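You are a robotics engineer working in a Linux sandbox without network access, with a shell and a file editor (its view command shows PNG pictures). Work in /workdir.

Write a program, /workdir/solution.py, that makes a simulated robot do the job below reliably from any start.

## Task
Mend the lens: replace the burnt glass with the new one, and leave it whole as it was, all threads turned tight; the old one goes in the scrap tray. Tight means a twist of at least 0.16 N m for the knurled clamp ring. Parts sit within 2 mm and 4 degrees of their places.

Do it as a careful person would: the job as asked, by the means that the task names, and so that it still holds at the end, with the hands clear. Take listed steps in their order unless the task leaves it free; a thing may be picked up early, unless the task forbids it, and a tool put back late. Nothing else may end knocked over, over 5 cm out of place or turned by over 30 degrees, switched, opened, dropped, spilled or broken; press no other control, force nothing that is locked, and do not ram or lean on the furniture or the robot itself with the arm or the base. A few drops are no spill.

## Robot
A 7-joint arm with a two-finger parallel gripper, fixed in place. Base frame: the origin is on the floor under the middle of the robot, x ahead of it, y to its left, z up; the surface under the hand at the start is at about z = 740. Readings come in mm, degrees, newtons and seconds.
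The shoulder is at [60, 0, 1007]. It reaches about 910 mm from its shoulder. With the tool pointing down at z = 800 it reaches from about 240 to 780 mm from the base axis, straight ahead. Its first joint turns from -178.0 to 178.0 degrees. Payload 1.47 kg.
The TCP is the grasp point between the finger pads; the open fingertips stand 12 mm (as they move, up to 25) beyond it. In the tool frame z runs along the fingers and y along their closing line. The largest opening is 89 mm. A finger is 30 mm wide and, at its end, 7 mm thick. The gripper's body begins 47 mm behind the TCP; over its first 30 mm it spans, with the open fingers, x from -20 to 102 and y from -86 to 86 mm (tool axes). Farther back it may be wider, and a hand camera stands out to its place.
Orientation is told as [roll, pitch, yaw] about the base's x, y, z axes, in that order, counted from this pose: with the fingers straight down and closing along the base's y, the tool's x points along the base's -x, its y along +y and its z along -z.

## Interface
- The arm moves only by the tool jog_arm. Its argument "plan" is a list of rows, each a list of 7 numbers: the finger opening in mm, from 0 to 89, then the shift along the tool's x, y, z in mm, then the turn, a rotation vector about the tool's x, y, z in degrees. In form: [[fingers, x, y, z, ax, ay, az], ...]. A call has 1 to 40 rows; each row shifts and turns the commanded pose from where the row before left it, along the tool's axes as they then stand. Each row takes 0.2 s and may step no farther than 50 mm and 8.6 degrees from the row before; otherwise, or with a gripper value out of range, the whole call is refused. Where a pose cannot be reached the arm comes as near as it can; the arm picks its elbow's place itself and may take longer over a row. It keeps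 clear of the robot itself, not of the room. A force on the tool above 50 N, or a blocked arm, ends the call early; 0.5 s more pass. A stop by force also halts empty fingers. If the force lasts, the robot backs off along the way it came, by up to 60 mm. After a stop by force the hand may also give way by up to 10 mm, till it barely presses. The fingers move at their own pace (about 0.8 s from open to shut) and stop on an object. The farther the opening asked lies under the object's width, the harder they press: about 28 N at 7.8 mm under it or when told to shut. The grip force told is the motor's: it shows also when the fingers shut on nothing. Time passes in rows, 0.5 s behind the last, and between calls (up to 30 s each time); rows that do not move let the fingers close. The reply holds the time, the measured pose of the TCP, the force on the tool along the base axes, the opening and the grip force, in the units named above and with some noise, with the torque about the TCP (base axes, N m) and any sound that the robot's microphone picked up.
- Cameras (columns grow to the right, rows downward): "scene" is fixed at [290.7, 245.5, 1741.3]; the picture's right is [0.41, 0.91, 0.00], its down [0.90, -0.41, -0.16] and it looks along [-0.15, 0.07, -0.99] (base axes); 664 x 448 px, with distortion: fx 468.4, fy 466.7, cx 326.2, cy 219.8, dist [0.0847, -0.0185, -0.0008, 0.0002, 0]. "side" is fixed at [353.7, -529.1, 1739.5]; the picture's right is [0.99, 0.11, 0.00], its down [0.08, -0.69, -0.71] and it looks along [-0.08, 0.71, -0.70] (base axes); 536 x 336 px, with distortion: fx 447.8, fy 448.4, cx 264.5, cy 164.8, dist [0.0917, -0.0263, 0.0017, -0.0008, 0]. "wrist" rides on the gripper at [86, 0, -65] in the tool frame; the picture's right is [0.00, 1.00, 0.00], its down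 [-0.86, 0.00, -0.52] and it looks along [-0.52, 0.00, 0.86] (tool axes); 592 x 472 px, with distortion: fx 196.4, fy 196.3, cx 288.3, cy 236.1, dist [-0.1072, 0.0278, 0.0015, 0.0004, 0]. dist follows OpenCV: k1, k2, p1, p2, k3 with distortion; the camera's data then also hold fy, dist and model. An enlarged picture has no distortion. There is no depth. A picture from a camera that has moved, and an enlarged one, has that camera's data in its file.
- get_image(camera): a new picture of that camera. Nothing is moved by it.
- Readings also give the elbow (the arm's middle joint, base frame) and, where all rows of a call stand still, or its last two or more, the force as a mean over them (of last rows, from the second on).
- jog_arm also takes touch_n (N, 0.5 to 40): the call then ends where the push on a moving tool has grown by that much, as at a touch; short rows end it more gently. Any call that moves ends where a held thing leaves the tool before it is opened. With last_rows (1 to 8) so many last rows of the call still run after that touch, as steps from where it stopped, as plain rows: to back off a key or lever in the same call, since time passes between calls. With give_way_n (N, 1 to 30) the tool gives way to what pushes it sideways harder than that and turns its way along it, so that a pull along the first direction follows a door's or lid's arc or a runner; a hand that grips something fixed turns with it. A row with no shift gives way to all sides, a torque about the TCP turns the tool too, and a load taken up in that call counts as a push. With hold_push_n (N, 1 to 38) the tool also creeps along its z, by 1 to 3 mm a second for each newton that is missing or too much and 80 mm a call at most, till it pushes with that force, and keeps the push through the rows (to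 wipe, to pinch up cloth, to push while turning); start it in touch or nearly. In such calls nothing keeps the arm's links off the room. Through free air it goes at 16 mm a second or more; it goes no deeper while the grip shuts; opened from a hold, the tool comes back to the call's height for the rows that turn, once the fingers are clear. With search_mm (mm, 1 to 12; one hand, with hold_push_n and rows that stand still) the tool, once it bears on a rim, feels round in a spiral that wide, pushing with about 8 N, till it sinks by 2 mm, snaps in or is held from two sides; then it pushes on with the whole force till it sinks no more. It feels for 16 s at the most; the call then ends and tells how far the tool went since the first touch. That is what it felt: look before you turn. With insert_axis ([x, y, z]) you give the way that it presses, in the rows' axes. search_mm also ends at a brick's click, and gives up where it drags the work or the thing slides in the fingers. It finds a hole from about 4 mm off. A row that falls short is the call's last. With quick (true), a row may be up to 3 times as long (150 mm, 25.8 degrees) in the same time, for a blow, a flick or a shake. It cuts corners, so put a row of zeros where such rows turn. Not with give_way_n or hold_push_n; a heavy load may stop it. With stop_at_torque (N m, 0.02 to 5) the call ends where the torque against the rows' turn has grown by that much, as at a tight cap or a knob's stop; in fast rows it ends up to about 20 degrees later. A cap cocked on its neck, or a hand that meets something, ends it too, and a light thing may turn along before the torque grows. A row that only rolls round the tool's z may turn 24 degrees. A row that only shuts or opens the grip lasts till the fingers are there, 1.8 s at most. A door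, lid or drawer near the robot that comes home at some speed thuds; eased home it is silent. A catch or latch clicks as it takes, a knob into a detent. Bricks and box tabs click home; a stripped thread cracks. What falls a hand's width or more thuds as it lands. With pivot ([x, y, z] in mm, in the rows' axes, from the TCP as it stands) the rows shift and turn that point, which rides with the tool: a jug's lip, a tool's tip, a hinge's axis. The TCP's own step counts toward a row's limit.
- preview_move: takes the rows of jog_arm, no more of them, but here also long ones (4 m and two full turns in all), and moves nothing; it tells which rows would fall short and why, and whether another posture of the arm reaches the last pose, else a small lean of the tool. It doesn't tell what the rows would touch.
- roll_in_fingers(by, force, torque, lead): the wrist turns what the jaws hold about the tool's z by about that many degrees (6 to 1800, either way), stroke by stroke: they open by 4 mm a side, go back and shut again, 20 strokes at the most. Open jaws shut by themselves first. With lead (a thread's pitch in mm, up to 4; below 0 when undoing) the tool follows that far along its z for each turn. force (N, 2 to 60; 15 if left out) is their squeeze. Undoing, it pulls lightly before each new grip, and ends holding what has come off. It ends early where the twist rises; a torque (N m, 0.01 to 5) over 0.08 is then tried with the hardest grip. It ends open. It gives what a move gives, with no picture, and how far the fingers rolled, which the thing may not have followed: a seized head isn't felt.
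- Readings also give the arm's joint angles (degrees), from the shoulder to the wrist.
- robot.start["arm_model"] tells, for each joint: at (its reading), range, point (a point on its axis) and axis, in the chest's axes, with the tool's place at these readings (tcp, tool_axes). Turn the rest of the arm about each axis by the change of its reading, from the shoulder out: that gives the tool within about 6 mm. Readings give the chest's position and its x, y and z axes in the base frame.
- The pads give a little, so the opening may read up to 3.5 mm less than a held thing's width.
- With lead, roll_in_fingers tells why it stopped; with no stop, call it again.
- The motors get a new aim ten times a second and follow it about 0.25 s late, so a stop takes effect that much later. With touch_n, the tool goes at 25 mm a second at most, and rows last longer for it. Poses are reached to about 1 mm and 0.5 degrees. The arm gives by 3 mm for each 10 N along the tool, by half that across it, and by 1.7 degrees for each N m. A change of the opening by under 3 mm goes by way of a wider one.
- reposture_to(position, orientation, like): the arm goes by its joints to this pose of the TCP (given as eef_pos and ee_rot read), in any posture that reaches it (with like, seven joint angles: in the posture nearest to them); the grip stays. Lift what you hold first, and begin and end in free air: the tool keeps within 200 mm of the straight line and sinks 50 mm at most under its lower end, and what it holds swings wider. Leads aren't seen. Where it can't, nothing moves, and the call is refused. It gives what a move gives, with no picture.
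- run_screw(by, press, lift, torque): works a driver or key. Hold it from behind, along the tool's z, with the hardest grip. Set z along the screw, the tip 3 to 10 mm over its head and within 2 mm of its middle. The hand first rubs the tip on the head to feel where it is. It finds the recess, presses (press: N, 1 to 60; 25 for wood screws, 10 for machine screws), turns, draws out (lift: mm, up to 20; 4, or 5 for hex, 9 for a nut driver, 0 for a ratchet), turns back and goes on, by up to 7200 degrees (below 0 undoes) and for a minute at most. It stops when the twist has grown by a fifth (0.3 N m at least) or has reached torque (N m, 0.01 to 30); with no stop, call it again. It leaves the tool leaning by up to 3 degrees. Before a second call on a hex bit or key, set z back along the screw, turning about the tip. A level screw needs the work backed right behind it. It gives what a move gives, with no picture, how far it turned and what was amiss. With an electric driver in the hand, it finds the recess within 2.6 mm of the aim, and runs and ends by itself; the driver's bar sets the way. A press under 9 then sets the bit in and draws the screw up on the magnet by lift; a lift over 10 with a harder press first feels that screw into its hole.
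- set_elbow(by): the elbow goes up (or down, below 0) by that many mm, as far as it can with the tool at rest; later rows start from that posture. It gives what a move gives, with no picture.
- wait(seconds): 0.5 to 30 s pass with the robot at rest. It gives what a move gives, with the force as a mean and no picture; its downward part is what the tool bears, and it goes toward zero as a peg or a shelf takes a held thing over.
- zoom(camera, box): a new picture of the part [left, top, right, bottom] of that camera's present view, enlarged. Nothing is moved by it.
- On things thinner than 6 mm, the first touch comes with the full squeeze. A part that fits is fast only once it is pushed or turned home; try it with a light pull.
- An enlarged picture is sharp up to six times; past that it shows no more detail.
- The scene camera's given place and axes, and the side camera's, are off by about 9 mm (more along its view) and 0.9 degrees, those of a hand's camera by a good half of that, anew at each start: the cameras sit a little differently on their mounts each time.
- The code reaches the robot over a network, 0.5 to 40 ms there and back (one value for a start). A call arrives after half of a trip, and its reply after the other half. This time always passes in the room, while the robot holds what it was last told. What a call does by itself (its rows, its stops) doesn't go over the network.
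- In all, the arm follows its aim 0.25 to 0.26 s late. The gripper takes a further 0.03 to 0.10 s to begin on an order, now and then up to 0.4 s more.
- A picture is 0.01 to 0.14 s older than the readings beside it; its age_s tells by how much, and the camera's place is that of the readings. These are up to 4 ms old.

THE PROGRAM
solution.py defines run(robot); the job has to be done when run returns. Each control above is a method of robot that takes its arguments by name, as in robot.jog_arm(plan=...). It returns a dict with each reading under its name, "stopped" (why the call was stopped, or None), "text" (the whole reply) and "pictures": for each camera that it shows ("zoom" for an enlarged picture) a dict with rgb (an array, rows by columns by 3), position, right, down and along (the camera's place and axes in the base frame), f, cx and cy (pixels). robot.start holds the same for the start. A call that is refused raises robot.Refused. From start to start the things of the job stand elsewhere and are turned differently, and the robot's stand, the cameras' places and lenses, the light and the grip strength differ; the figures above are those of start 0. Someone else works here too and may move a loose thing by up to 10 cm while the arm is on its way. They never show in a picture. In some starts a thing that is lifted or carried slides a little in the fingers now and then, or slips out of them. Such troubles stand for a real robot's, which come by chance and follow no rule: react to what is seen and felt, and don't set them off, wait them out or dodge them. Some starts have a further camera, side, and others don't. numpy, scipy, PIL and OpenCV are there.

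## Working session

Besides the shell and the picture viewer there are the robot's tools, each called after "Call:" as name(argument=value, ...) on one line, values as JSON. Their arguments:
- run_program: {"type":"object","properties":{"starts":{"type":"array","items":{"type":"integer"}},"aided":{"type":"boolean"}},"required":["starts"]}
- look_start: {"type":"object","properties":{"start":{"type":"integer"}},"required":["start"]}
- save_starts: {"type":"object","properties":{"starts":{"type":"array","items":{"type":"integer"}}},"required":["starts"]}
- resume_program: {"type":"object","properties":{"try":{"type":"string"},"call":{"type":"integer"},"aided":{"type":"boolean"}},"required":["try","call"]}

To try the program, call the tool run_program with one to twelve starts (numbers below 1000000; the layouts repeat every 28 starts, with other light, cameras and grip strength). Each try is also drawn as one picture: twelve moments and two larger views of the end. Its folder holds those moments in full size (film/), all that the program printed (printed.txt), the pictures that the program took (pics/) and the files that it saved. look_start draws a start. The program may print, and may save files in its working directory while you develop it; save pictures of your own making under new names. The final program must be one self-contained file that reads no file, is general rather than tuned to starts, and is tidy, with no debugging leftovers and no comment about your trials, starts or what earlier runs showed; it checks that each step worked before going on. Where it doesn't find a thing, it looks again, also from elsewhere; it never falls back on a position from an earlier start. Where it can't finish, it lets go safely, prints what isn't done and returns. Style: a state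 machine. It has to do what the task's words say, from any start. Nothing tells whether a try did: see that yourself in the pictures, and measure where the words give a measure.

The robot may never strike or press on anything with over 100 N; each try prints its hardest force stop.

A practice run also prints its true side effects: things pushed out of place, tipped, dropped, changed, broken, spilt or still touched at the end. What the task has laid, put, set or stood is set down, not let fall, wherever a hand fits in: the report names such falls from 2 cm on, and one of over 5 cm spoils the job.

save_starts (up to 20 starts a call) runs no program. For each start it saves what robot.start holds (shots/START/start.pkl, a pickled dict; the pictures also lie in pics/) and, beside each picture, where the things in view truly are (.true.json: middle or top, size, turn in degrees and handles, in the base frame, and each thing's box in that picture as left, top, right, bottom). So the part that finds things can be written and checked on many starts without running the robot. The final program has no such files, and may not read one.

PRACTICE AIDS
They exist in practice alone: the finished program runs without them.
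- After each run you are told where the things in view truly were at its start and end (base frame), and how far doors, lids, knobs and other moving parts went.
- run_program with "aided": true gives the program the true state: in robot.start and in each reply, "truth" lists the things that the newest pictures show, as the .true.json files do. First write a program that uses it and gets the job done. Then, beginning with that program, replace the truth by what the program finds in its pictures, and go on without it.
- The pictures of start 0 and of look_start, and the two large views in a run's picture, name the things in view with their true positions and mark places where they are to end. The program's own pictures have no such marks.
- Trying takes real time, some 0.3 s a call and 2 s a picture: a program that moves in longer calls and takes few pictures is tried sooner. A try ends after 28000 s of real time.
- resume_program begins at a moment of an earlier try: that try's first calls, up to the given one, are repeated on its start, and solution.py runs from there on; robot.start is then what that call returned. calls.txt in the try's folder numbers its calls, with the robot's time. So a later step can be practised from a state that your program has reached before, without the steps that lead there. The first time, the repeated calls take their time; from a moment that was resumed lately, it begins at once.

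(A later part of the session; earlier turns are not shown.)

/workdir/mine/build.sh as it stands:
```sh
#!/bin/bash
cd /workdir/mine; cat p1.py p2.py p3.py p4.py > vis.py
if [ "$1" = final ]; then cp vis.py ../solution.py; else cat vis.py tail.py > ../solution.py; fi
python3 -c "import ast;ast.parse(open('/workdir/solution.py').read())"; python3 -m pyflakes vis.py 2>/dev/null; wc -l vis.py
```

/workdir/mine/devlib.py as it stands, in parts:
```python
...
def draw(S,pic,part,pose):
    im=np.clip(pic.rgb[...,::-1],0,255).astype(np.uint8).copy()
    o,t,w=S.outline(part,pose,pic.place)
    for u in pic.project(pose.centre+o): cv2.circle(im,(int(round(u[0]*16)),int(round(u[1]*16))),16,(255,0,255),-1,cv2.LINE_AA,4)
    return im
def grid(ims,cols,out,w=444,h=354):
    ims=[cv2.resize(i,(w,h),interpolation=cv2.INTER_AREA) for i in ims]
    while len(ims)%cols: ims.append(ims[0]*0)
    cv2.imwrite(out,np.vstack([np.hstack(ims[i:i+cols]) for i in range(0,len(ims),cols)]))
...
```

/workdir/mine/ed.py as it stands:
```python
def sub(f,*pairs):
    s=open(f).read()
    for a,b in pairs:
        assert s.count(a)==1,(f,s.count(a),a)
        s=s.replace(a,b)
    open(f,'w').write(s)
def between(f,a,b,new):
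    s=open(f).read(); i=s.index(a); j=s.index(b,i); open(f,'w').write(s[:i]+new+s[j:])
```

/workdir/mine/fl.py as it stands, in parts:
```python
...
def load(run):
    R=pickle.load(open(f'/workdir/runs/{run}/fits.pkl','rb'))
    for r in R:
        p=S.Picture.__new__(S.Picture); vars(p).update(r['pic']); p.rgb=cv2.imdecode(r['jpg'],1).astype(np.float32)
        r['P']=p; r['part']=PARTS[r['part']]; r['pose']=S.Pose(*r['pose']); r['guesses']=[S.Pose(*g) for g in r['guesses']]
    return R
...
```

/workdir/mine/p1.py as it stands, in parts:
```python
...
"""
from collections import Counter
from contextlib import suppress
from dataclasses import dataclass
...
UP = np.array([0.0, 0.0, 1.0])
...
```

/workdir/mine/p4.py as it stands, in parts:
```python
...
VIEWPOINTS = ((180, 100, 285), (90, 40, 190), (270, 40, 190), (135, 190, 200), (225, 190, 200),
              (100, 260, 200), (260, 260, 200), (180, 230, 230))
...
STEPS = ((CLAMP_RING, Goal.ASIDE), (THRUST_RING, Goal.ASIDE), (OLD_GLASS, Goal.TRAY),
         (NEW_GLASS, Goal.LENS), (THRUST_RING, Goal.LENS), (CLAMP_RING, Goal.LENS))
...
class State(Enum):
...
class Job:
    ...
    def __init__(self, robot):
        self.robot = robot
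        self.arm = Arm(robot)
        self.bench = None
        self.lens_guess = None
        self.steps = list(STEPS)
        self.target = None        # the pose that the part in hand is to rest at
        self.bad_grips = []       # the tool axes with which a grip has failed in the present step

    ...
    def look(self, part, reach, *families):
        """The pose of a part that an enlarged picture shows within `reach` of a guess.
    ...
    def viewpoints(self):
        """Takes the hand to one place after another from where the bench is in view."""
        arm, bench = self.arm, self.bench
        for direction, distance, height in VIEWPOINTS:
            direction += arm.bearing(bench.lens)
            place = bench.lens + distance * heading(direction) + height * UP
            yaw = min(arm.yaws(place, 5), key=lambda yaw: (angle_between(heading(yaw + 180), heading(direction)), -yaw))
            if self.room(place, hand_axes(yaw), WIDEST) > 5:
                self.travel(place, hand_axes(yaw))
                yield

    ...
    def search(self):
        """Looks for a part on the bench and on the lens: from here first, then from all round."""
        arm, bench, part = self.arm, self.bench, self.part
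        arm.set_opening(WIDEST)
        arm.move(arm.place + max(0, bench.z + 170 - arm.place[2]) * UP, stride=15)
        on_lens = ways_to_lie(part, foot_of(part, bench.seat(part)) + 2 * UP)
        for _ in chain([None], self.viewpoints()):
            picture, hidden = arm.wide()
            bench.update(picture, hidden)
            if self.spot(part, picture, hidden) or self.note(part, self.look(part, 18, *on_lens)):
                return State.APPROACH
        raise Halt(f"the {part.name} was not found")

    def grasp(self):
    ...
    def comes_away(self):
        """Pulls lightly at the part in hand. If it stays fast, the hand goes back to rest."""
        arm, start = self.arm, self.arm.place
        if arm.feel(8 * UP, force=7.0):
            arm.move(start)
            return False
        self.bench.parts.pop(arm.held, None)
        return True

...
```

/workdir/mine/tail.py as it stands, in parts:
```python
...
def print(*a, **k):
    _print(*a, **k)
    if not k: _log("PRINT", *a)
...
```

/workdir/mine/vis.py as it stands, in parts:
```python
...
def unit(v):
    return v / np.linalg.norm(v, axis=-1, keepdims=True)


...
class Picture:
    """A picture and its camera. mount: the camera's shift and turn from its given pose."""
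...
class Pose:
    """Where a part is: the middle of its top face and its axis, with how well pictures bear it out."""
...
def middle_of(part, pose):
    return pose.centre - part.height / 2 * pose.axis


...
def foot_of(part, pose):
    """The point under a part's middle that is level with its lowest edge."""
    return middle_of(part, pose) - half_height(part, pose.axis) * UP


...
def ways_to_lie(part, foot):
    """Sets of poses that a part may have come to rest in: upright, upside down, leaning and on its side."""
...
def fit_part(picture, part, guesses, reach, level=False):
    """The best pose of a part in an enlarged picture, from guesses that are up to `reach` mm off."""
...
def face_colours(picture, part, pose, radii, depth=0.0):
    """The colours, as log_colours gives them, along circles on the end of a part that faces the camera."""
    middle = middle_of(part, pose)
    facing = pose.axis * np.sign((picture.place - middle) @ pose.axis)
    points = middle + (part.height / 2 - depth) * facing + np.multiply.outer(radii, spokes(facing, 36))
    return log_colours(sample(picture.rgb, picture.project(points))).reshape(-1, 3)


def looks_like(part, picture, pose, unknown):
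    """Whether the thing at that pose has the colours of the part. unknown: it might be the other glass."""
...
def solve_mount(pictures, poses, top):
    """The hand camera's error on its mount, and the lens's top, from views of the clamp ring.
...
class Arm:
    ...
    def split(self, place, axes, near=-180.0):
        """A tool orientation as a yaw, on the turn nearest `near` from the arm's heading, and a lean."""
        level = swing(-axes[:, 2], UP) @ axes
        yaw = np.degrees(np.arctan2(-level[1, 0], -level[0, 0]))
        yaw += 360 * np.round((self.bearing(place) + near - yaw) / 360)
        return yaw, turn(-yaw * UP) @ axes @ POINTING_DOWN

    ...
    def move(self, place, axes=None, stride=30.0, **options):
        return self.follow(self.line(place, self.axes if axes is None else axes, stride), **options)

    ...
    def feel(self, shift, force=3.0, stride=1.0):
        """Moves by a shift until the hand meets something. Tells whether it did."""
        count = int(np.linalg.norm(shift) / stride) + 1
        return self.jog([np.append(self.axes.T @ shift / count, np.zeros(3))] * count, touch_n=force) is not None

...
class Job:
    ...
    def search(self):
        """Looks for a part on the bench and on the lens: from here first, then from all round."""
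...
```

View /workdir/runs/042_start737/film.png

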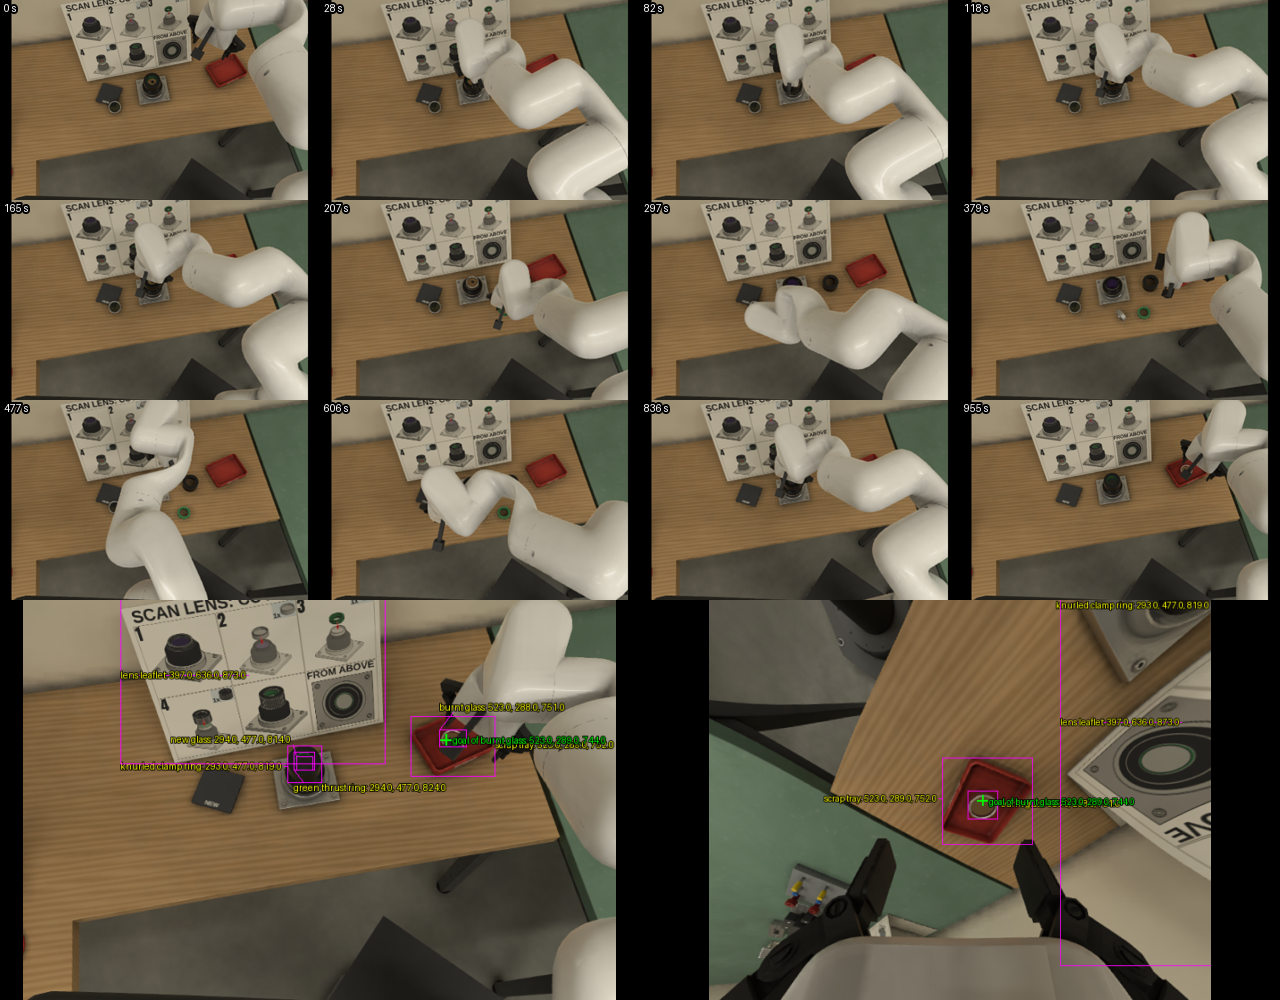

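```bash
cd /workdir; grep -n "sunk" mine/p1.py; grep -n "^OLD_GLASS\|^NEW_GLASS\|^THRUST_RING\|^CLAMP_RING" -A2 mine/p1.py; ls runs/042_start737/pics/*.png | sed 's/.*\///; s/.png//' | tr '\n' ' '; cat mine/m.py
```

```text
31:    sunk: float      # how far it has to rise from there to be clear of the lens
46:NEW_GLASS = Part("new glass", 23.0, 15.0, 81.0, 5.0, 8.5, 7.5, CELL_WALLS, CELL_RIMS)
47:OLD_GLASS = Part("burnt glass", 23.0, 15.0, 81.0, 5.0, 8.5, 7.5, CELL_WALLS, CELL_RIMS)
48:THRUST_RING = Part("thrust ring", 23.0, 15.0, 91.0, 5.0, 8.0, 5.0,
49-                   ((16.0, 23.0, -10.0, 0.0), (16.0, 19.0, -15.0, -10.0)),
50-                   ((23.1, -0.6, 1, 1), (16.1, -0.6, 1, 1), (23.2, -9.5, 1, 1), (16.1, -14.5, 1, 1),
--
52:CLAMP_RING = Part("clamp ring", 30.0, 32.0, 95.0, 28.0, 21.0, 16.0,
53-                  ((17.5, 30.0, -4.0, 0.0), (27.0, 30.0, -32.0, -4.0)),
54-                  ((29.9, -0.5, 1, 0.5), (17.9, -0.5, 1, 1), (30.2, -31.5, 0.3, 0), (29.7, -31.5, 0, 1),
000_scene 000_side 000_wrist 003_wrist 004_zoom 006_zoom 008_zoom 011_zoom 013_zoom 015_zoom 018_zoom 029_wrist 030_zoom 034_zoom 097_wrist 100_zoom 107_zoom 110_zoom 120_wrist 123_zoom 129_zoom 132_zoom 144_wrist 145_zoom 146_zoom 147_zoom 148_zoom 149_zoom 152_wrist 153_zoom 154_zoom 155_zoom 157_wrist 158_zoom 159_zoom 163_zoom 164_zoom 184_wrist 189_zoom 195_zoom 196_zoom 199_zoom 200_zoom 204_wrist 205_zoom 206_zoom 207_zoom 208_zoom 210_wrist 211_zoom 213_zoom 214_zoom 216_wrist 217_zoom 218_zoom 219_zoom 222_wrist 223_zoom 224_zoom 225_zoom 227_wrist 228_zoom 229_zoom 230_zoom 231_zoom 234_wrist 235_zoom 236_zoom 238_wrist 239_zoom 240_zoom 242_zoom 243_zoom 245_wrist 246_zoom 247_zoom 252_zoom 253_zoom 256_wrist 257_zoom 258_zoom 259_zoom 260_zoom 263_wrist 264_zoom 265_zoom 266_zoom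 268_wrist 269_zoom 270_zoom 271_zoom 273_wrist 274_zoom 276_zoom 277_zoom 279_wrist 280_zoom 281_zoom 282_zoom 283_zoom 286_wrist 287_zoom 288_zoom 289_zoom 291_wrist 292_zoom 293_zoom 294_zoom 295_zoom 298_wrist 299_zoom 303_zoom 304_zoom 307_wrist 308_zoom 309_zoom 310_zoom 311_zoom 314_wrist 315_zoom 316_zoom 317_zoom 318_zoom 320_wrist 321_zoom 322_zoom 323_zoom 324_zoom 326_wrist 327_zoom 328_zoom 329_zoom 332_wrist 333_zoom 334_zoom 335_zoom 336_zoom 338_wrist 339_zoom 343_zoom 344_zoom 354_wrist 359_wrist 360_zoom 363_zoom 365_zoom 377_wrist 379_zoom 385_zoom 387_zoom 396_wrist 397_zoom 400_zoom 409_wrist 410_zoom 413_zoom 421_zoom 430_zoom 432_zoom 439_zoom 450_zoom 454_zoom 464_zoom 538_zoom 541_wrist 542_zoom import cv2, numpy as np, sys
def mont(files, cols, out, w=664,h=448):
    ims=[]
    for f in files:
        im=cv2.imread(f)
        if im is None: im=np.zeros((h,w,3),np.uint8)
        s=min(w/im.shape[1],h/im.shape[0])
        im=cv2.resize(im,None,fx=s,fy=s,interpolation=cv2.INTER_AREA if s<1 else cv2.INTER_CUBIC)
        c=np.zeros((h,w,3),np.uint8); c[:im.shape[0],:im.shape[1]]=im[:h,:w]
        cv2.putText(c,f[-32:],(4,14),0,0.45,(0,255,255),1)
        ims.append(c)
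    while len(ims)%cols: ims.append(np.zeros((h,w,3),np.uint8))
    cv2.imwrite(out,np.vstack([np.hstack(ims[i:i+cols]) for i in range(0,len(ims),cols)]))
if __name__=='__main__':
    out,cols,w,h=sys.argv[1],int(sys.argv[2]),int(sys.argv[3]),int(sys.argv[4])
    mont(sys.argv[5:],cols,out,w,h)
```

```bash
cd /workdir/runs/042_start737/pics; python3 /workdir/mine/m.py /workdir/mine/a.png 6 266 212 144_wrist.png 152_wrist.png 157_wrist.png 159_zoom.png 163_zoom.png 164_zoom.png 184_wrist.png 189_zoom.png 195_zoom.png 196_zoom.png 199_zoom.png 200_zoom.png 204_wrist.png 205_zoom.png 238_wrist.png 240_zoom.png 242_zoom.png 243_zoom.png 245_wrist.png 247_zoom.png 252_zoom.png 253_zoom.png 298_wrist.png 299_zoom.png 303_zoom.png 304_zoom.png 338_wrist.png 339_zoom.png 343_zoom.png 344_zoom.png 354_wrist.png 360_zoom.png 363_zoom.png 365_zoom.png 379_zoom.png 385_zoom.png
```

```text
(no output)
```

View /workdir/mine/a.png

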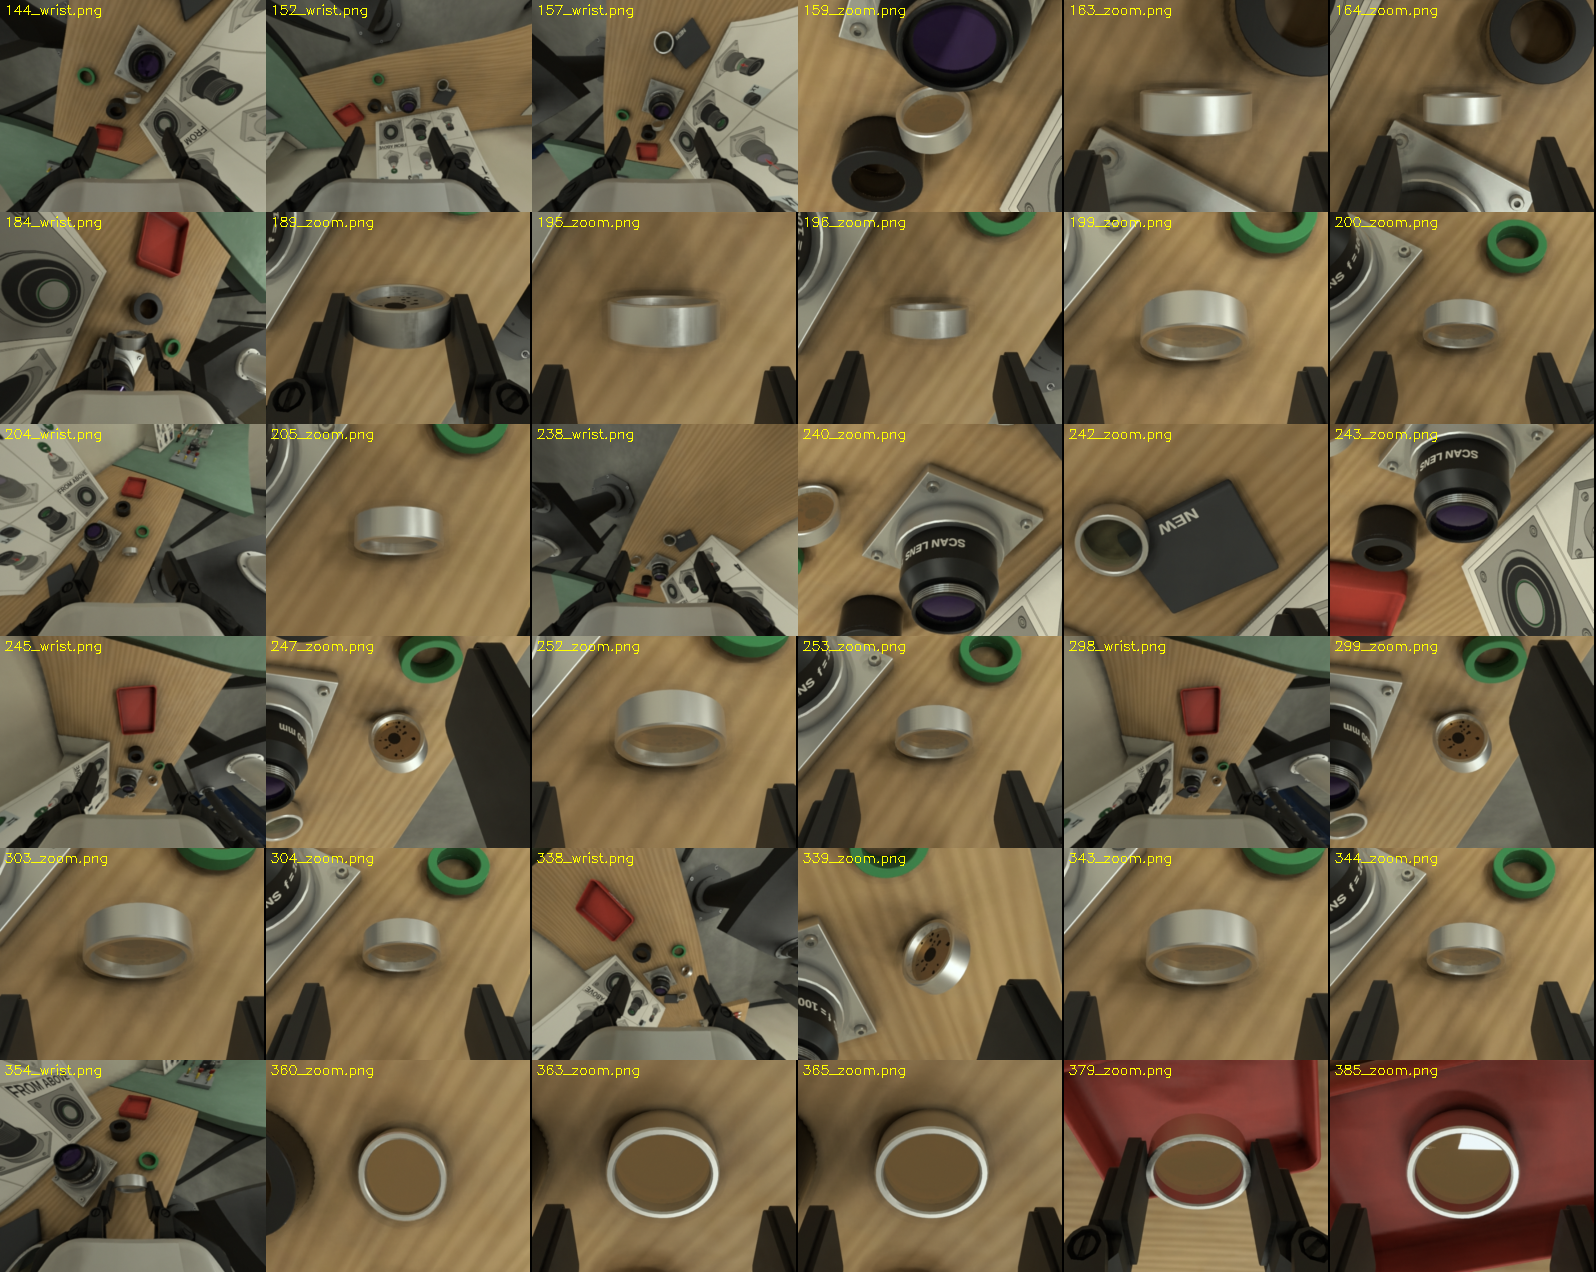

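```bash
cd /workdir; sed -n '/^def looks_burnt/,/^def spot_lens/p' mine/p2.py | head -80; grep -n "^def \|^class \|^[A-Z_]* = " mine/p1.py mine/p2.py; cat mine/devlib.py | head -50
```

```text
mine/p1.py:20:UP = np.array([0.0, 0.0, 1.0])
mine/p1.py:21:NOMINAL_BENCH = 740.0
mine/p1.py:25:class Part:
mine/p1.py:43:PANE_DEPTH = 6.0
mine/p1.py:44:CELL_WALLS = ((19.5, 23.0, -15.0, 0.0),)
mine/p1.py:45:CELL_RIMS = ((23.0, -0.5, 1, 0.3), (19.5, -0.5, 1, 0.3), (23.0, -14.5, 0.3, 1), (19.5, -14.5, 0.3, 1))
mine/p1.py:46:NEW_GLASS = Part("new glass", 23.0, 15.0, 81.0, 5.0, 8.5, 7.5, CELL_WALLS, CELL_RIMS)
mine/p1.py:47:OLD_GLASS = Part("burnt glass", 23.0, 15.0, 81.0, 5.0, 8.5, 7.5, CELL_WALLS, CELL_RIMS)
mine/p1.py:48:THRUST_RING = Part("thrust ring", 23.0, 15.0, 91.0, 5.0, 8.0, 5.0,
mine/p1.py:52:CLAMP_RING = Part("clamp ring", 30.0, 32.0, 95.0, 28.0, 21.0, 16.0,
mine/p1.py:58:def unit(v):
mine/p1.py:62:def heading(angle):
mine/p1.py:66:def turn(rotvec):
mine/p1.py:70:def rotvec_of(rotation):
mine/p1.py:74:def angle_between(a, b):
mine/p1.py:78:def angle_about(a, b, axis):
mine/p1.py:83:def across(axis):
mine/p1.py:89:def spokes(axis, count):
mine/p1.py:96:def swing(a, b):
mine/p1.py:105:class Picture:
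mine/p1.py:141:def sample(image, pixels):
mine/p2.py:5:def log_colours(rgb):
mine/p2.py:11:def bench_colour(picture):
mine/p2.py:21:class TopView:
mine/p2.py:85:def spot_lens(picture, bench):
mine/p2.py:101:LEAST_SUPPORT = 0.42    # the share of a part's outline that must lie on edges where the part is expected
mine/p2.py:102:SURE_SUPPORT = 0.58     # and where it is not
mine/p2.py:103:CLEAR_SUPPORT = 0.75    # the share above which nothing else need be tried
mine/p2.py:107:class Pose:
mine/p2.py:118:def middle_of(part, pose):
mine/p2.py:122:def half_height(part, axis):
mine/p2.py:126:def foot_of(part, pose):
mine/p2.py:131:def resting(part, foot, axis):
mine/p2.py:136:def ways_to_lie(part, foot):
mine/p2.py:147:def is_edge_on(part, pose, eye):
mine/p2.py:152:def outline(part, pose, eye, count=60):
mine/p2.py:179:def image_normals(picture, points, tangents):
mine/p2.py:185:def contrast_image(picture, scale, blur):
mine/p2.py:193:def slide_match(picture, part, guesses, reach):
mine/p2.py:224:class Edges:
mine/p2.py:252:def refine(picture, part, pose, level):
mine/p2.py:268:def fit_part(picture, part, guesses, reach, level=False):
mine/p2.py:287:def face_colours(picture, part, pose, radii, depth=0.0):
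mine/p2.py:295:def looks_like(part, picture, pose, unknown):
mine/p2.py:309:def solve_mount(pictures, poses, top):
import numpy as np, cv2
def anchored(e):
    d=dict(e['pic']); C=np.array([d['right'],d['down'],d['along']]).T
    M=np.array([[0,1,0],[-0.856,0,-0.517],[-0.517,0,0.856]])
    d['position']=e['p']+C@(M@np.array([86.3,0,-65.4])); return d
def draw(S,pic,part,pose):
    im=np.clip(pic.rgb[...,::-1],0,255).astype(np.uint8).copy()
    o,t,w=S.outline(part,pose,pic.place)
    for u in pic.project(pose.centre+o): cv2.circle(im,(int(round(u[0]*16)),int(round(u[1]*16))),16,(255,0,255),-1,cv2.LINE_AA,4)
    return im
def grid(ims,cols,out,w=444,h=354):
    ims=[cv2.resize(i,(w,h),interpolation=cv2.INTER_AREA) for i in ims]
    while len(ims)%cols: ims.append(ims[0]*0)
    cv2.imwrite(out,np.vstack([np.hstack(ims[i:i+cols]) for i in range(0,len(ims),cols)]))
def rim_stats(S,items,rims,reach=1.2):
    """items: (picture, pose). Radial edge offsets (mm) per rim and sector (0 = towards the eye)."""
    for r,z in rims:
        rows={}
        for pic,pose in items:
            img=S.contrast_image(pic,1,0.9)
            e=pic.place-pose.centre; e1=S.unit(e-(e@pose.axis)*pose.axis); e2=np.cross(pose.axis,e1)
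            th=np.radians(np.arange(0,360,5.)); rad=np.cos(th)[:,None]*e1+np.sin(th)[:,None]*e2
            d=np.arange(-reach,reach+.01,0.05)
            c=S.sample(img,pic.project(pose.centre+z*pose.axis+rad[:,None]*(r+d)[:,None]))
            g=np.linalg.norm(c[:,4:]-c[:,:-4],axis=2); k=g.argmax(1)
            for t,kk,gg in zip(np.degrees(th),k,g.max(1)): rows.setdefault(int(min(t,360-t)//30.01),[]).append((d[kk+2],gg))
        print((r,z),' '.join(f'{np.median(np.array(v)[:,0]):+.2f}±{np.std(np.array(v)[:,0]):.2f}/{np.median(np.array(v)[:,1]):.0f}' for k,v in sorted(rows.items())))
```

```bash
cd /workdir; sed -n '/^def fit_part/,/^def looks_burnt/p' mine/p2.py | head -120; sed -n '/^def ways_to_lie/,/^$/p' mine/p1.py mine/p2.py
```

```text
def fit_part(picture, part, guesses, reach, level=False):
    """The best pose of a part in an enlarged picture, from guesses that are up to `reach` mm off."""
    expected = guesses[0].axis

    def is_telling(pose):
        return (reach <= 10 and angle_between(pose.axis, expected) < 20) or not is_edge_on(part, pose, picture.place)

    guesses = list(filter(is_telling, guesses)) or guesses[:1]
    matches = [slide_match(picture, part, [match], 3)[0] for match in slide_match(picture, part, guesses, reach)[:3]]
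    poses = [refine(picture, part, match, level) for match in matches]
    best = max(poses, key=lambda pose: pose.support)
    if 0.4 < best.support < CLEAR_SUPPORT:   # it may have caught the wrong one of two rims that lie close together
        poses += [refine(picture, part, Pose(best.centre + side * shift, best.axis), level)
                  for shift in (picture.axes * [2, 2, 4]).T for side in (-1, 1)]
    for pose in poses:
        pose.support *= is_telling(pose)
    return max(poses, key=lambda pose: pose.support)


def face_colours(picture, part, pose, radii, depth=0.0):
    """The colours, as log_colours gives them, along circles on the end of a part that faces the camera."""
    middle = middle_of(part, pose)
    facing = pose.axis * np.sign((picture.place - middle) @ pose.axis)
    points = middle + (part.height / 2 - depth) * facing + np.multiply.outer(radii, spokes(facing, 36))
    return log_colours(sample(picture.rgb, picture.project(points))).reshape(-1, 3)


def looks_like(part, picture, pose, unknown):
    """Whether the thing at that pose has the colours of the part. unknown: it might be the other glass."""
    inner, outer, _, _ = part.walls[0 if (picture.place - pose.centre) @ pose.axis > 0 else -1]
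    rim = np.median(face_colours(picture, part, pose, (inner + outer) / 2 + np.array([-0.5, 0.5])), axis=0)
    if part is THRUST_RING:
        return rim[0] < -0.3
    if part is CLAMP_RING:
        return abs(rim[0]) < 0.3 and rim[2] < 4.8
    red, yellow, _ = (face_colours(picture, part, pose, [7, 9, 11], PANE_DEPTH) - rim).T
    amber = np.percentile(red * (yellow > 0.15) * (red < 0.45), 65)
    right_pane = amber > 0.13 if part is OLD_GLASS else amber < 0.16
    return abs(rim[0]) < 0.3 and rim[2] > 4.3 and (right_pane or not unknown)


def solve_mount(pictures, poses, top):
    """The hand camera's error on its mount, and the lens's top, from views of the clamp ring.

    poses: the ring as fitted in each picture alone. top: the height of the ring, as it was felt.
    A round thing seen from above cannot show a turn of the camera about the upright, so none is allowed.
    """
    upright = UP @ pictures[0].given_axes
    images = [contrast_image(picture, 1, 0.9) for picture in pictures]
    x = np.concatenate([np.zeros(6), np.mean([pose.centre for pose in poses], axis=0)])
    for reach in (0.7, 1.0, 0.7):
        edges = [Edges(picture, image, CLAMP_RING, pose, reach)
                 for picture, image, pose in zip(pictures, images, poses)]

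        def misses(x):
            for picture in pictures:
                picture.remount(x[:6])
            priors = [x[:3] / 10, x[3:6] / 0.8, [100 * x[3:6] @ upright, 10 * (x[8] - top)]]
            return np.concatenate([e.misses(x[6:]) for e in edges] + priors)

        x = least_squares(misses, x).x
        x = least_squares(misses, x, loss="soft_l1", f_scale=0.15).x
        misses(x)
        poses = [Pose(x[6:], UP)] * len(pictures)
    support = np.mean([Edges(picture, image, CLAMP_RING, poses[0], 0.6).support
                       for picture, image in zip(pictures, images)])
    return x[:6], Pose(x[6:], UP, support)
def ways_to_lie(part, foot):
    """Sets of poses that a part may have come to rest in: upright, upside down, leaning and on its side."""
    def tilted(tilt, count):
        return [resting(part, foot, turn(tilt * spoke) @ UP) for spoke in spokes(UP, count)]
```

```bash
cd /workdir/mine; sed -n 100,150p p1.py; sed -n 105,178p p2.py; cat ../runs/042_start737/pics/199_zoom.json | head -c 700; echo; awk '$1>=150 && $1<=190 {printf "%s:%s%s ", $1, $2, substr($4,1,1)}' ../runs/042_start737/calls.txt
```

```text
    return turn(angle_between(a, b) * (normal / size if size > 1e-9 else across(a)[0]))


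# ---------------------------------------------------------------------------- pictures

class Picture:
    """A picture and its camera. mount: the camera's shift and turn from its given pose."""

    def __init__(self, data, mount=np.zeros(6)):
        self.rgb = np.asarray(data["rgb"], np.float32)
        self.size = np.array(self.rgb.shape[1::-1])
        self.focal = np.array([data["f"], data.get("fy") or data["f"]], float)
        self.middle = np.array([data["cx"], data["cy"]], float)
        self.distortion = data.get("dist")
        self.given_place = np.array(data["position"], float)
        self.given_axes = np.array([data["right"], data["down"], data["along"]], float).T
        self.remount(mount)

    def remount(self, mount):
        self.place = self.given_place + self.given_axes @ mount[:3]
        self.axes = self.given_axes @ turn(mount[3:])

    def project(self, points):
        ray = (points - self.place) @ self.axes
        flat = ray[..., :2] / np.maximum(ray[..., 2:], 1e-3)
        if self.distortion is not None:
            k1, k2, p1, p2, k3 = self.distortion
            x, y = np.moveaxis(np.clip(flat, -2.5, 2.5), -1, 0)
            r2 = x * x + y * y
            gain = 1 + r2 * (k1 + r2 * (k2 + r2 * k3))
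            flat = np.stack([x * gain + 2 * p1 * x * y + p2 * (r2 + 2 * x * x),
                             y * gain + p1 * (r2 + 2 * y * y) + 2 * p2 * x * y], -1)
        return flat * self.focal + self.middle

    def shows(self, pixels, margin=1.0):
        return ((pixels >= margin) & (pixels <= self.size - 1 - margin)).all(-1)

    def pixels_per_mm(self, point):
        return self.focal[0] / ((point - self.place) @ self.axes[:, 2])


def sample(image, pixels):
    pixels = pixels.astype(np.float32)
    return cv2.remap(image, pixels[..., 0], pixels[..., 1], cv2.INTER_LINEAR,
                     borderMode=cv2.BORDER_REPLICATE)

@dataclass
class Pose:
    """Where a part is: the middle of its top face and its axis, with how well pictures bear it out."""
    centre: np.ndarray
    axis: np.ndarray
    support: float = 0.0

    @property
    def tilt(self):
        return angle_between(self.axis, UP)


def middle_of(part, pose):
    return pose.centre - part.height / 2 * pose.axis


def half_height(part, axis):
    return part.radius * np.hypot(axis[0], axis[1]) + part.height / 2 * abs(axis[2])


def foot_of(part, pose):
    """The point under a part's middle that is level with its lowest edge."""
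    return middle_of(part, pose) - half_height(part, pose.axis) * UP


def resting(part, foot, axis):
    """The pose of a part with that foot and axis."""
    return Pose(foot + half_height(part, axis) * UP + part.height / 2 * axis, axis)


def ways_to_lie(part, foot):
    """Sets of poses that a part may have come to rest in: upright, upside down, leaning and on its side."""
    def tilted(tilt, count):
        return [resting(part, foot, turn(tilt * spoke) @ UP) for spoke in spokes(UP, count)]

    ups = (1,) if part.is_glass else (1, -1)
    flat = [[resting(part, foot + lift * UP, up * UP) for lift in (0, 7)] + tilted(90 - 75 * up, 8) for up in ups]
    leaning = [tilted(90 - 55 * up, 10) + tilted(90 - 30 * up, 14) for up in ups]
    return flat + [tilted(90, 24)] + leaning


def is_edge_on(part, pose, eye):
    """Whether a part is seen so nearly from its side that any straight edge would pass for its rims."""
    return abs(unit(eye - middle_of(part, pose)) @ pose.axis) < 0.3


def outline(part, pose, eye, count=60):
    """The part's edges that an eye sees: offsets from its centre, tangents and weights."""
    frame = np.stack([*across(pose.axis), pose.axis], 1)
    eye = (eye - pose.centre) @ frame
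    theta = np.linspace(0, 2 * np.pi, count, endpoint=False)
    cos, sin, zero = np.cos(theta), np.sin(theta), np.zeros(count)
    points = [np.stack([r * cos, r * sin, zero + z], 1) for r, z, _, _ in part.rims]
    tangents = [np.stack([-sin, cos, zero], 1)] * len(part.rims)
    weights = [zero + (above if eye[2] > -part.height / 2 else below) for _, _, above, below in part.rims]
    off_axis = np.hypot(eye[0], eye[1])
    for _, outer, low, high in part.walls:
        if off_axis > 2 * outer:
            z = np.arange(low + 1.5, high - 1, 2.5)
            for side in (-1, 1):
                angle = np.arctan2(eye[1], eye[0]) + side * np.arccos(outer / off_axis)
                points.append(np.stack([0 * z + outer * np.cos(angle), 0 * z + outer * np.sin(angle), z], 1))
                tangents.append(np.tile(UP, (len(z), 1)))
                weights.append(0 * z + 0.3)
    points, tangents, weights = map(np.concatenate, (points, tangents, weights))
    rays = points[:, None] + unit(eye - points)[:, None] * np.arange(1.5, 66, 1.5)[:, None]
    radius, z = np.hypot(rays[..., 0], rays[..., 1]), rays[..., 2]
    free = weights > 0
    for inner, outer, low, high in part.walls:
        free &= ~((radius > inner + 0.3) & (radius < outer - 0.3) & (z > low + 0.2) & (z < high - 0.4)).any(1)
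    return points[free] @ frame.T, tangents[free] @ frame.T, weights[free]


{"position": [158.4, 404.1, 912.7], "right": [-0.2483, -0.9687, -0.0052], "down": [-0.8556, 0.2218, -0.4676], "along": [0.4542, -0.1115, -0.8839], "f": 874.8, "cx": 287.9, "cy": 183.5, "age_s": 0.094}
150:278.6j 151:279.3j 152:280.0j 153:280.7j 154:282.2j 155:284.5j 156:288.2j 157:288.3g 158:291.7p 159:291.7p 160:297.0j 161:297.0z 162:298.2j 163:301.1j 164:303.2j 165:304.4j 166:306.1j 167:306.1z 168:306.6z 169:307.7p 170:309.8j 171:309.8z 172:310.2z 173:312.4j 174:314.5j 175:314.5g 176:317.3z 177:317.9z 178:319.3z 179:320.1z 180:330.2j 181:330.2g 182:332.8z 183:333.5z 184:334.7z 185:339.4j 186:339.4g 187:342.1z 188:343.4z 189:344.4z 190:351.4j 
```

```bash
cd /workdir/mine; cat > t17.py <<'E'
import json,cv2,numpy as np, vis as S, devlib as D
d="../runs/042_start737/pics/"
def pic(n,mount=np.zeros(6)):
    j=json.load(open(d+n+".json")); j["rgb"]=cv2.imread(d+n+".png")[...,::-1]; return S.Picture(j,mount)
top=np.array([293.,477,835])
P=[pic(n+"_zoom") for n in("006","008","011","013","015","018")]
poses=[S.fit_part(p,S.CLAMP_RING,[S.Pose(top+dz*S.UP,S.UP) for dz in(-12,0,12)],20,level=True) for p in P]
mount,pose=S.solve_mount(P,poses,835.); print(mount.round(2),pose.centre.round(1))
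ims=[]
for n in("195","196","199","200","205","247","252","253","299","303","304","339","343","344"):
    p=pic(n+"_zoom",mount)
    ray=p.axes@np.append((p.size/2-p.middle)/p.focal,1); c=p.place+ray*(763-p.place[2])/ray[2]
    foot=np.append(c[:2],740)
    best=None
    for fam in S.ways_to_lie(S.OLD_GLASS,foot)[1:]:
        q=S.fit_part(p,S.OLD_GLASS,fam,18)
        if best is None or q.support>best.support: best=q
    q=best; part=S.OLD_GLASS
    rim=np.median(S.face_colours(p,part,q,21.25+np.array([-.5,.5])),axis=0)
    print(n,S.middle_of(part,q).round(1),q.axis.round(2),"sup %.2f"%q.support,"view %.2f"%abs(S.unit(p.place-S.middle_of(part,q))@q.axis),rim.round(2),S.looks_like(part,p,q,False),S.looks_like(part,p,q,True),"foot %.1f"%S.foot_of(part,q)[2])
    ims.append(D.draw(S,p,part,q))
D.grid(ims,5,"a.png",320,255)
E
python3 t17.py
```

```text
[-1.4  -6.02 -6.6  -0.71 -0.01 -0.01] [292.8 478.1 835. ]
195 [218.7 394.  763. ] [ 0.82 -0.31  0.48] sup 0.15 view 0.63 [0.18 0.38 4.52] True False foot 739.2
196 [219.4 394.9 760.6] [ 0.78 -0.37  0.5 ] sup 0.15 view 0.65 [0.18 0.37 4.51] True False foot 736.9
199 [222.8 389.  763.7] [-0.97  0.24  0.  ] sup 0.52 view 0.38 [0.17 0.37 4.71] True False foot 740.7
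200 [222.8 389.2 763.8] [-0.97  0.24  0.  ] sup 0.47 view 0.38 [0.17 0.35 4.55] True False foot 740.8
205 [225.9 393.1 769.6] [-0.89  0.04  0.46] sup 0.21 view 0.66 [0.18 0.37 4.54] True False foot 745.8
247 [220.1 391.4 764.2] [ 0.97 -0.25 -0.  ] sup 0.65 view 0.84 [0.14 0.31 4.63] True True foot 741.2
252 [222.3 389.  763.8] [-0.97  0.24  0.01] sup 0.54 view 0.43 [0.18 0.37 4.63] True False foot 740.8
253 [222.5 389.  764. ] [-0.97  0.24 -0.  ] sup 0.52 view 0.42 [0.17 0.36 4.58] True False foot 741.0
299 [219.6 391.6 763.8] [-0.97  0.25  0.  ] sup 0.65 view 0.84 [0.14 0.31 4.59] True True foot 740.8
303 [222.5 388.9 763.8] [-0.97  0.24  0.  ] sup 0.57 view 0.42 [0.18 0.37 4.56] True False foot 740.8
304 [222.7 389.1 763.8] [-0.97  0.24 -0.  ] sup 0.55 view 0.42 [0.17 0.36 4.59] True False foot 740.8
339 [221.4 390.5 763.8] [ 0.97 -0.24 -0.  ] sup 0.59 view 0.60 [0.15 0.33 4.56] True True foot 740.8
343 [222.4 388.9 764.3] [ 0.97 -0.24  0.  ] sup 0.52 view 0.40 [0.18 0.37 4.64] True False foot 741.2
344 [222.7 389.2 763.9] [-0.97  0.24  0.  ] sup 0.49 view 0.40 [0.17 0.35 4.64] True False foot 740.9
```

View /workdir/mine/a.png

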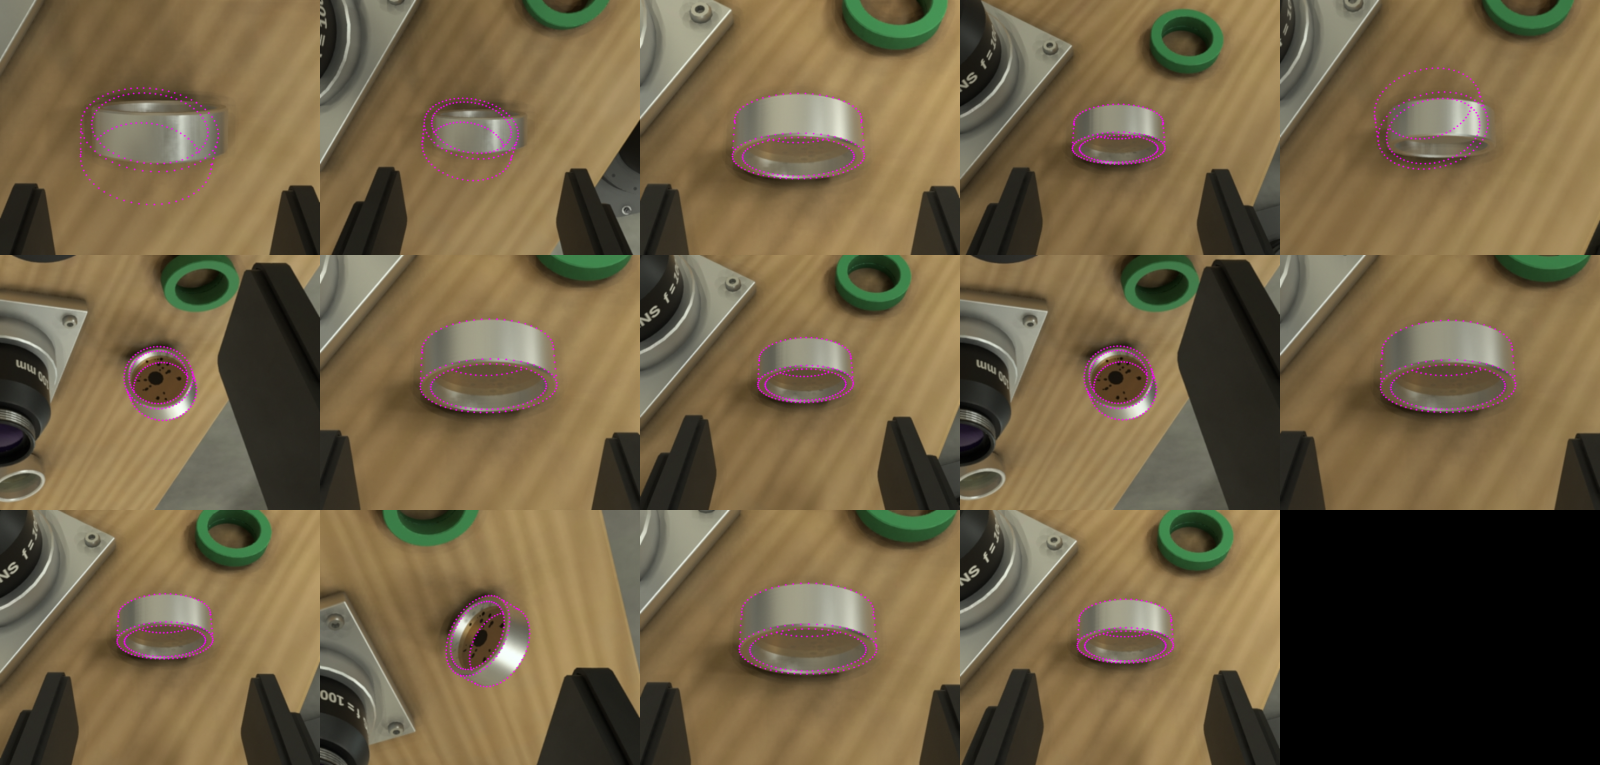

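```bash
cd /workdir/mine; cat > t18.py <<'E'
import pickle,glob,numpy as np,re, vis as S
parts={p.name:p for p in(S.NEW_GLASS,S.OLD_GLASS,S.THRUST_RING,S.CLAMP_RING)}
rows=[]
for f in sorted(glob.glob("../runs/0[234]*/log.txt")):
    for l in open(f):
        m=re.search(r"FIT (.*?) top (\[.*?\]) tilt ([\d.]+) sup ([\d.]+) like (\w+) dguess (\[.*?\]) cpu \S+ err (\[.*?\]) ttilt (\S+)",l)
        if not m or m[5]!="True" or m[8]=="None": continue
        v=lambda s:np.array(s.strip("[]").split(),float)
        tilt=float(m[3]); tt=float(m[8]); 
        dt=abs(tilt-tt) if "glass" not in m[1] else min(abs(tilt-tt),abs(180-tilt-tt))
        rows.append((float(m[4]),np.linalg.norm(v(m[6])),np.linalg.norm(v(m[7])),dt,f[8:20],m[1],tilt,tt))
print(len(rows))
for r in rows:
    sup,st,err,dt=r[:4]
    if 4<=st<12 and np.interp(st,(4,12),(.42,.58))<sup<=.58: print("OK   " if err<5 and dt<10 else "WRONG", "sup %.2f stray %.1f err %.1f dtilt %.0f"%r[:4],*r[4:])
E
python3 t18.py | sort | awk '{print}' | head -80
```

```text
3903
OK    sup 0.53 stray 7.1 err 4.7 dtilt 0 026_start117 new glass 16.9 17.0
OK    sup 0.57 stray 4.2 err 4.7 dtilt 0 022_start90/ clamp ring 90.3 90.0
WRONG sup 0.44 stray 4.5 err 1.4 dtilt 179 022_start91/ clamp ring 179.0 0.0
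WRONG sup 0.48 stray 5.5 err 4.9 dtilt 179 020_start32/ clamp ring 1.3 180.0
WRONG sup 0.50 stray 5.4 err 224.9 dtilt 48 020_start38/ thrust ring 48.5 0.0
WRONG sup 0.52 stray 7.5 err 7.5 dtilt 0 025_start95/ new glass 90.5 90.0
WRONG sup 0.53 stray 6.9 err 27.6 dtilt 176 027_start120 clamp ring 4.1 180.0
WRONG sup 0.54 stray 9.2 err 224.7 dtilt 81 020_start38/ thrust ring 80.8 0.0
WRONG sup 0.56 stray 10.0 err 9.3 dtilt 0 022_start89/ new glass 17.1 17.0
WRONG sup 0.56 stray 10.2 err 8.4 dtilt 0 025_start95/ new glass 90.3 90.0
WRONG sup 0.56 stray 10.3 err 10.5 dtilt 22 021_start34/ thrust ring 158.4 180.0
WRONG sup 0.56 stray 4.7 err 4.3 dtilt 179 020_start35/ thrust ring 0.9 180.0
WRONG sup 0.57 stray 9.7 err 5.7 dtilt 132 021_start34/ thrust ring 25.5 157.0
```

```bash
cd /workdir/mine; cat > t19.py <<'E'
import pickle,glob,numpy as np,re, vis as S
parts={p.name:p for p in(S.NEW_GLASS,S.OLD_GLASS,S.THRUST_RING,S.CLAMP_RING)}
n=0
for f in sorted(glob.glob("../runs/0[1234]*/log.txt")):
    st=None;last=""
    for l in open(f):
        if l.startswith("STATE"): st=l.split()[1]
        first="zoom" in last; last=l
        m=re.search(r"FIT (.*?) top (\[.*?\]) tilt ([\d.]+) sup ([\d.]+) like (\w+) dguess (\[.*?\]) cpu \S+ err (\[.*?\]) ttilt (\S+)",l)
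        if not m or st not in("approach","check","inspect") or not first or m[5]!="True": continue
        v=lambda s:np.array(s.strip("[]").split(),float); n+=1
        stray=np.linalg.norm(v(m[6])); sup=float(m[4])
        if 4<=stray<9 and .42<sup<=.58: print(f[8:20],st,m[1],"sup",sup,"stray %.1f"%stray,"err",m[7],"tilt",m[3],m[8])
print(n)
E
python3 t19.py
```

```text
015_start65/ approach thrust ring sup 0.43 stray 5.1 err [ 0.6  1.9 -1.7] tilt 1.1 180
015_start65/ check thrust ring sup 0.57 stray 6.1 err [-0.4  1.2  1.4] tilt 0.5 180
022_start90/ check clamp ring sup 0.57 stray 4.2 err [ 0.9 -0.1 -4.6] tilt 90.3 90
025_start95/ approach new glass sup 0.52 stray 7.5 err [ 1.9 -0.3  7.3] tilt 90.5 90
1935
```

```bash
cd /workdir/mine; grep -n "^from collections" p1.py; python3 - <<'E'
from ed import sub
sub("p1.py", ("from collections import Counter\n", "from collections import Counter, deque\n"))
sub("p4.py", ('''        """Pulls lightly at the part in hand. If it stays fast, the hand goes back to rest."""
        arm, start = self.arm, self.arm.place
        if arm.feel(8 * UP, force=7.0):
            arm.move(start)
''','''        """Draws the part in hand up and clear with a light pull. If it stays fast, the hand goes back to rest."""
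        arm, start = self.arm, self.arm.place
        if arm.feel((arm.held.sunk + 3) * UP, force=7.0):
            arm.move(start, stride=2)
'''),
('''        self.steps = list(STEPS)
''','''        self.steps = list(STEPS)
        self.views = deque(VIEWPOINTS)
'''),
('''        for direction, distance, height in VIEWPOINTS:
''','''        for direction, distance, height in tuple(self.views):
'''),
('''self.look(part, 18, *on_lens)):
                return State.APPROACH
''','''self.look(part, 18, *on_lens)):
                self.views.rotate(3)   # should this sighting mislead, the next search begins elsewhere
                return State.APPROACH
'''))
E
./build.sh
```

```text
7:from collections import Counter
1560 vis.py
```

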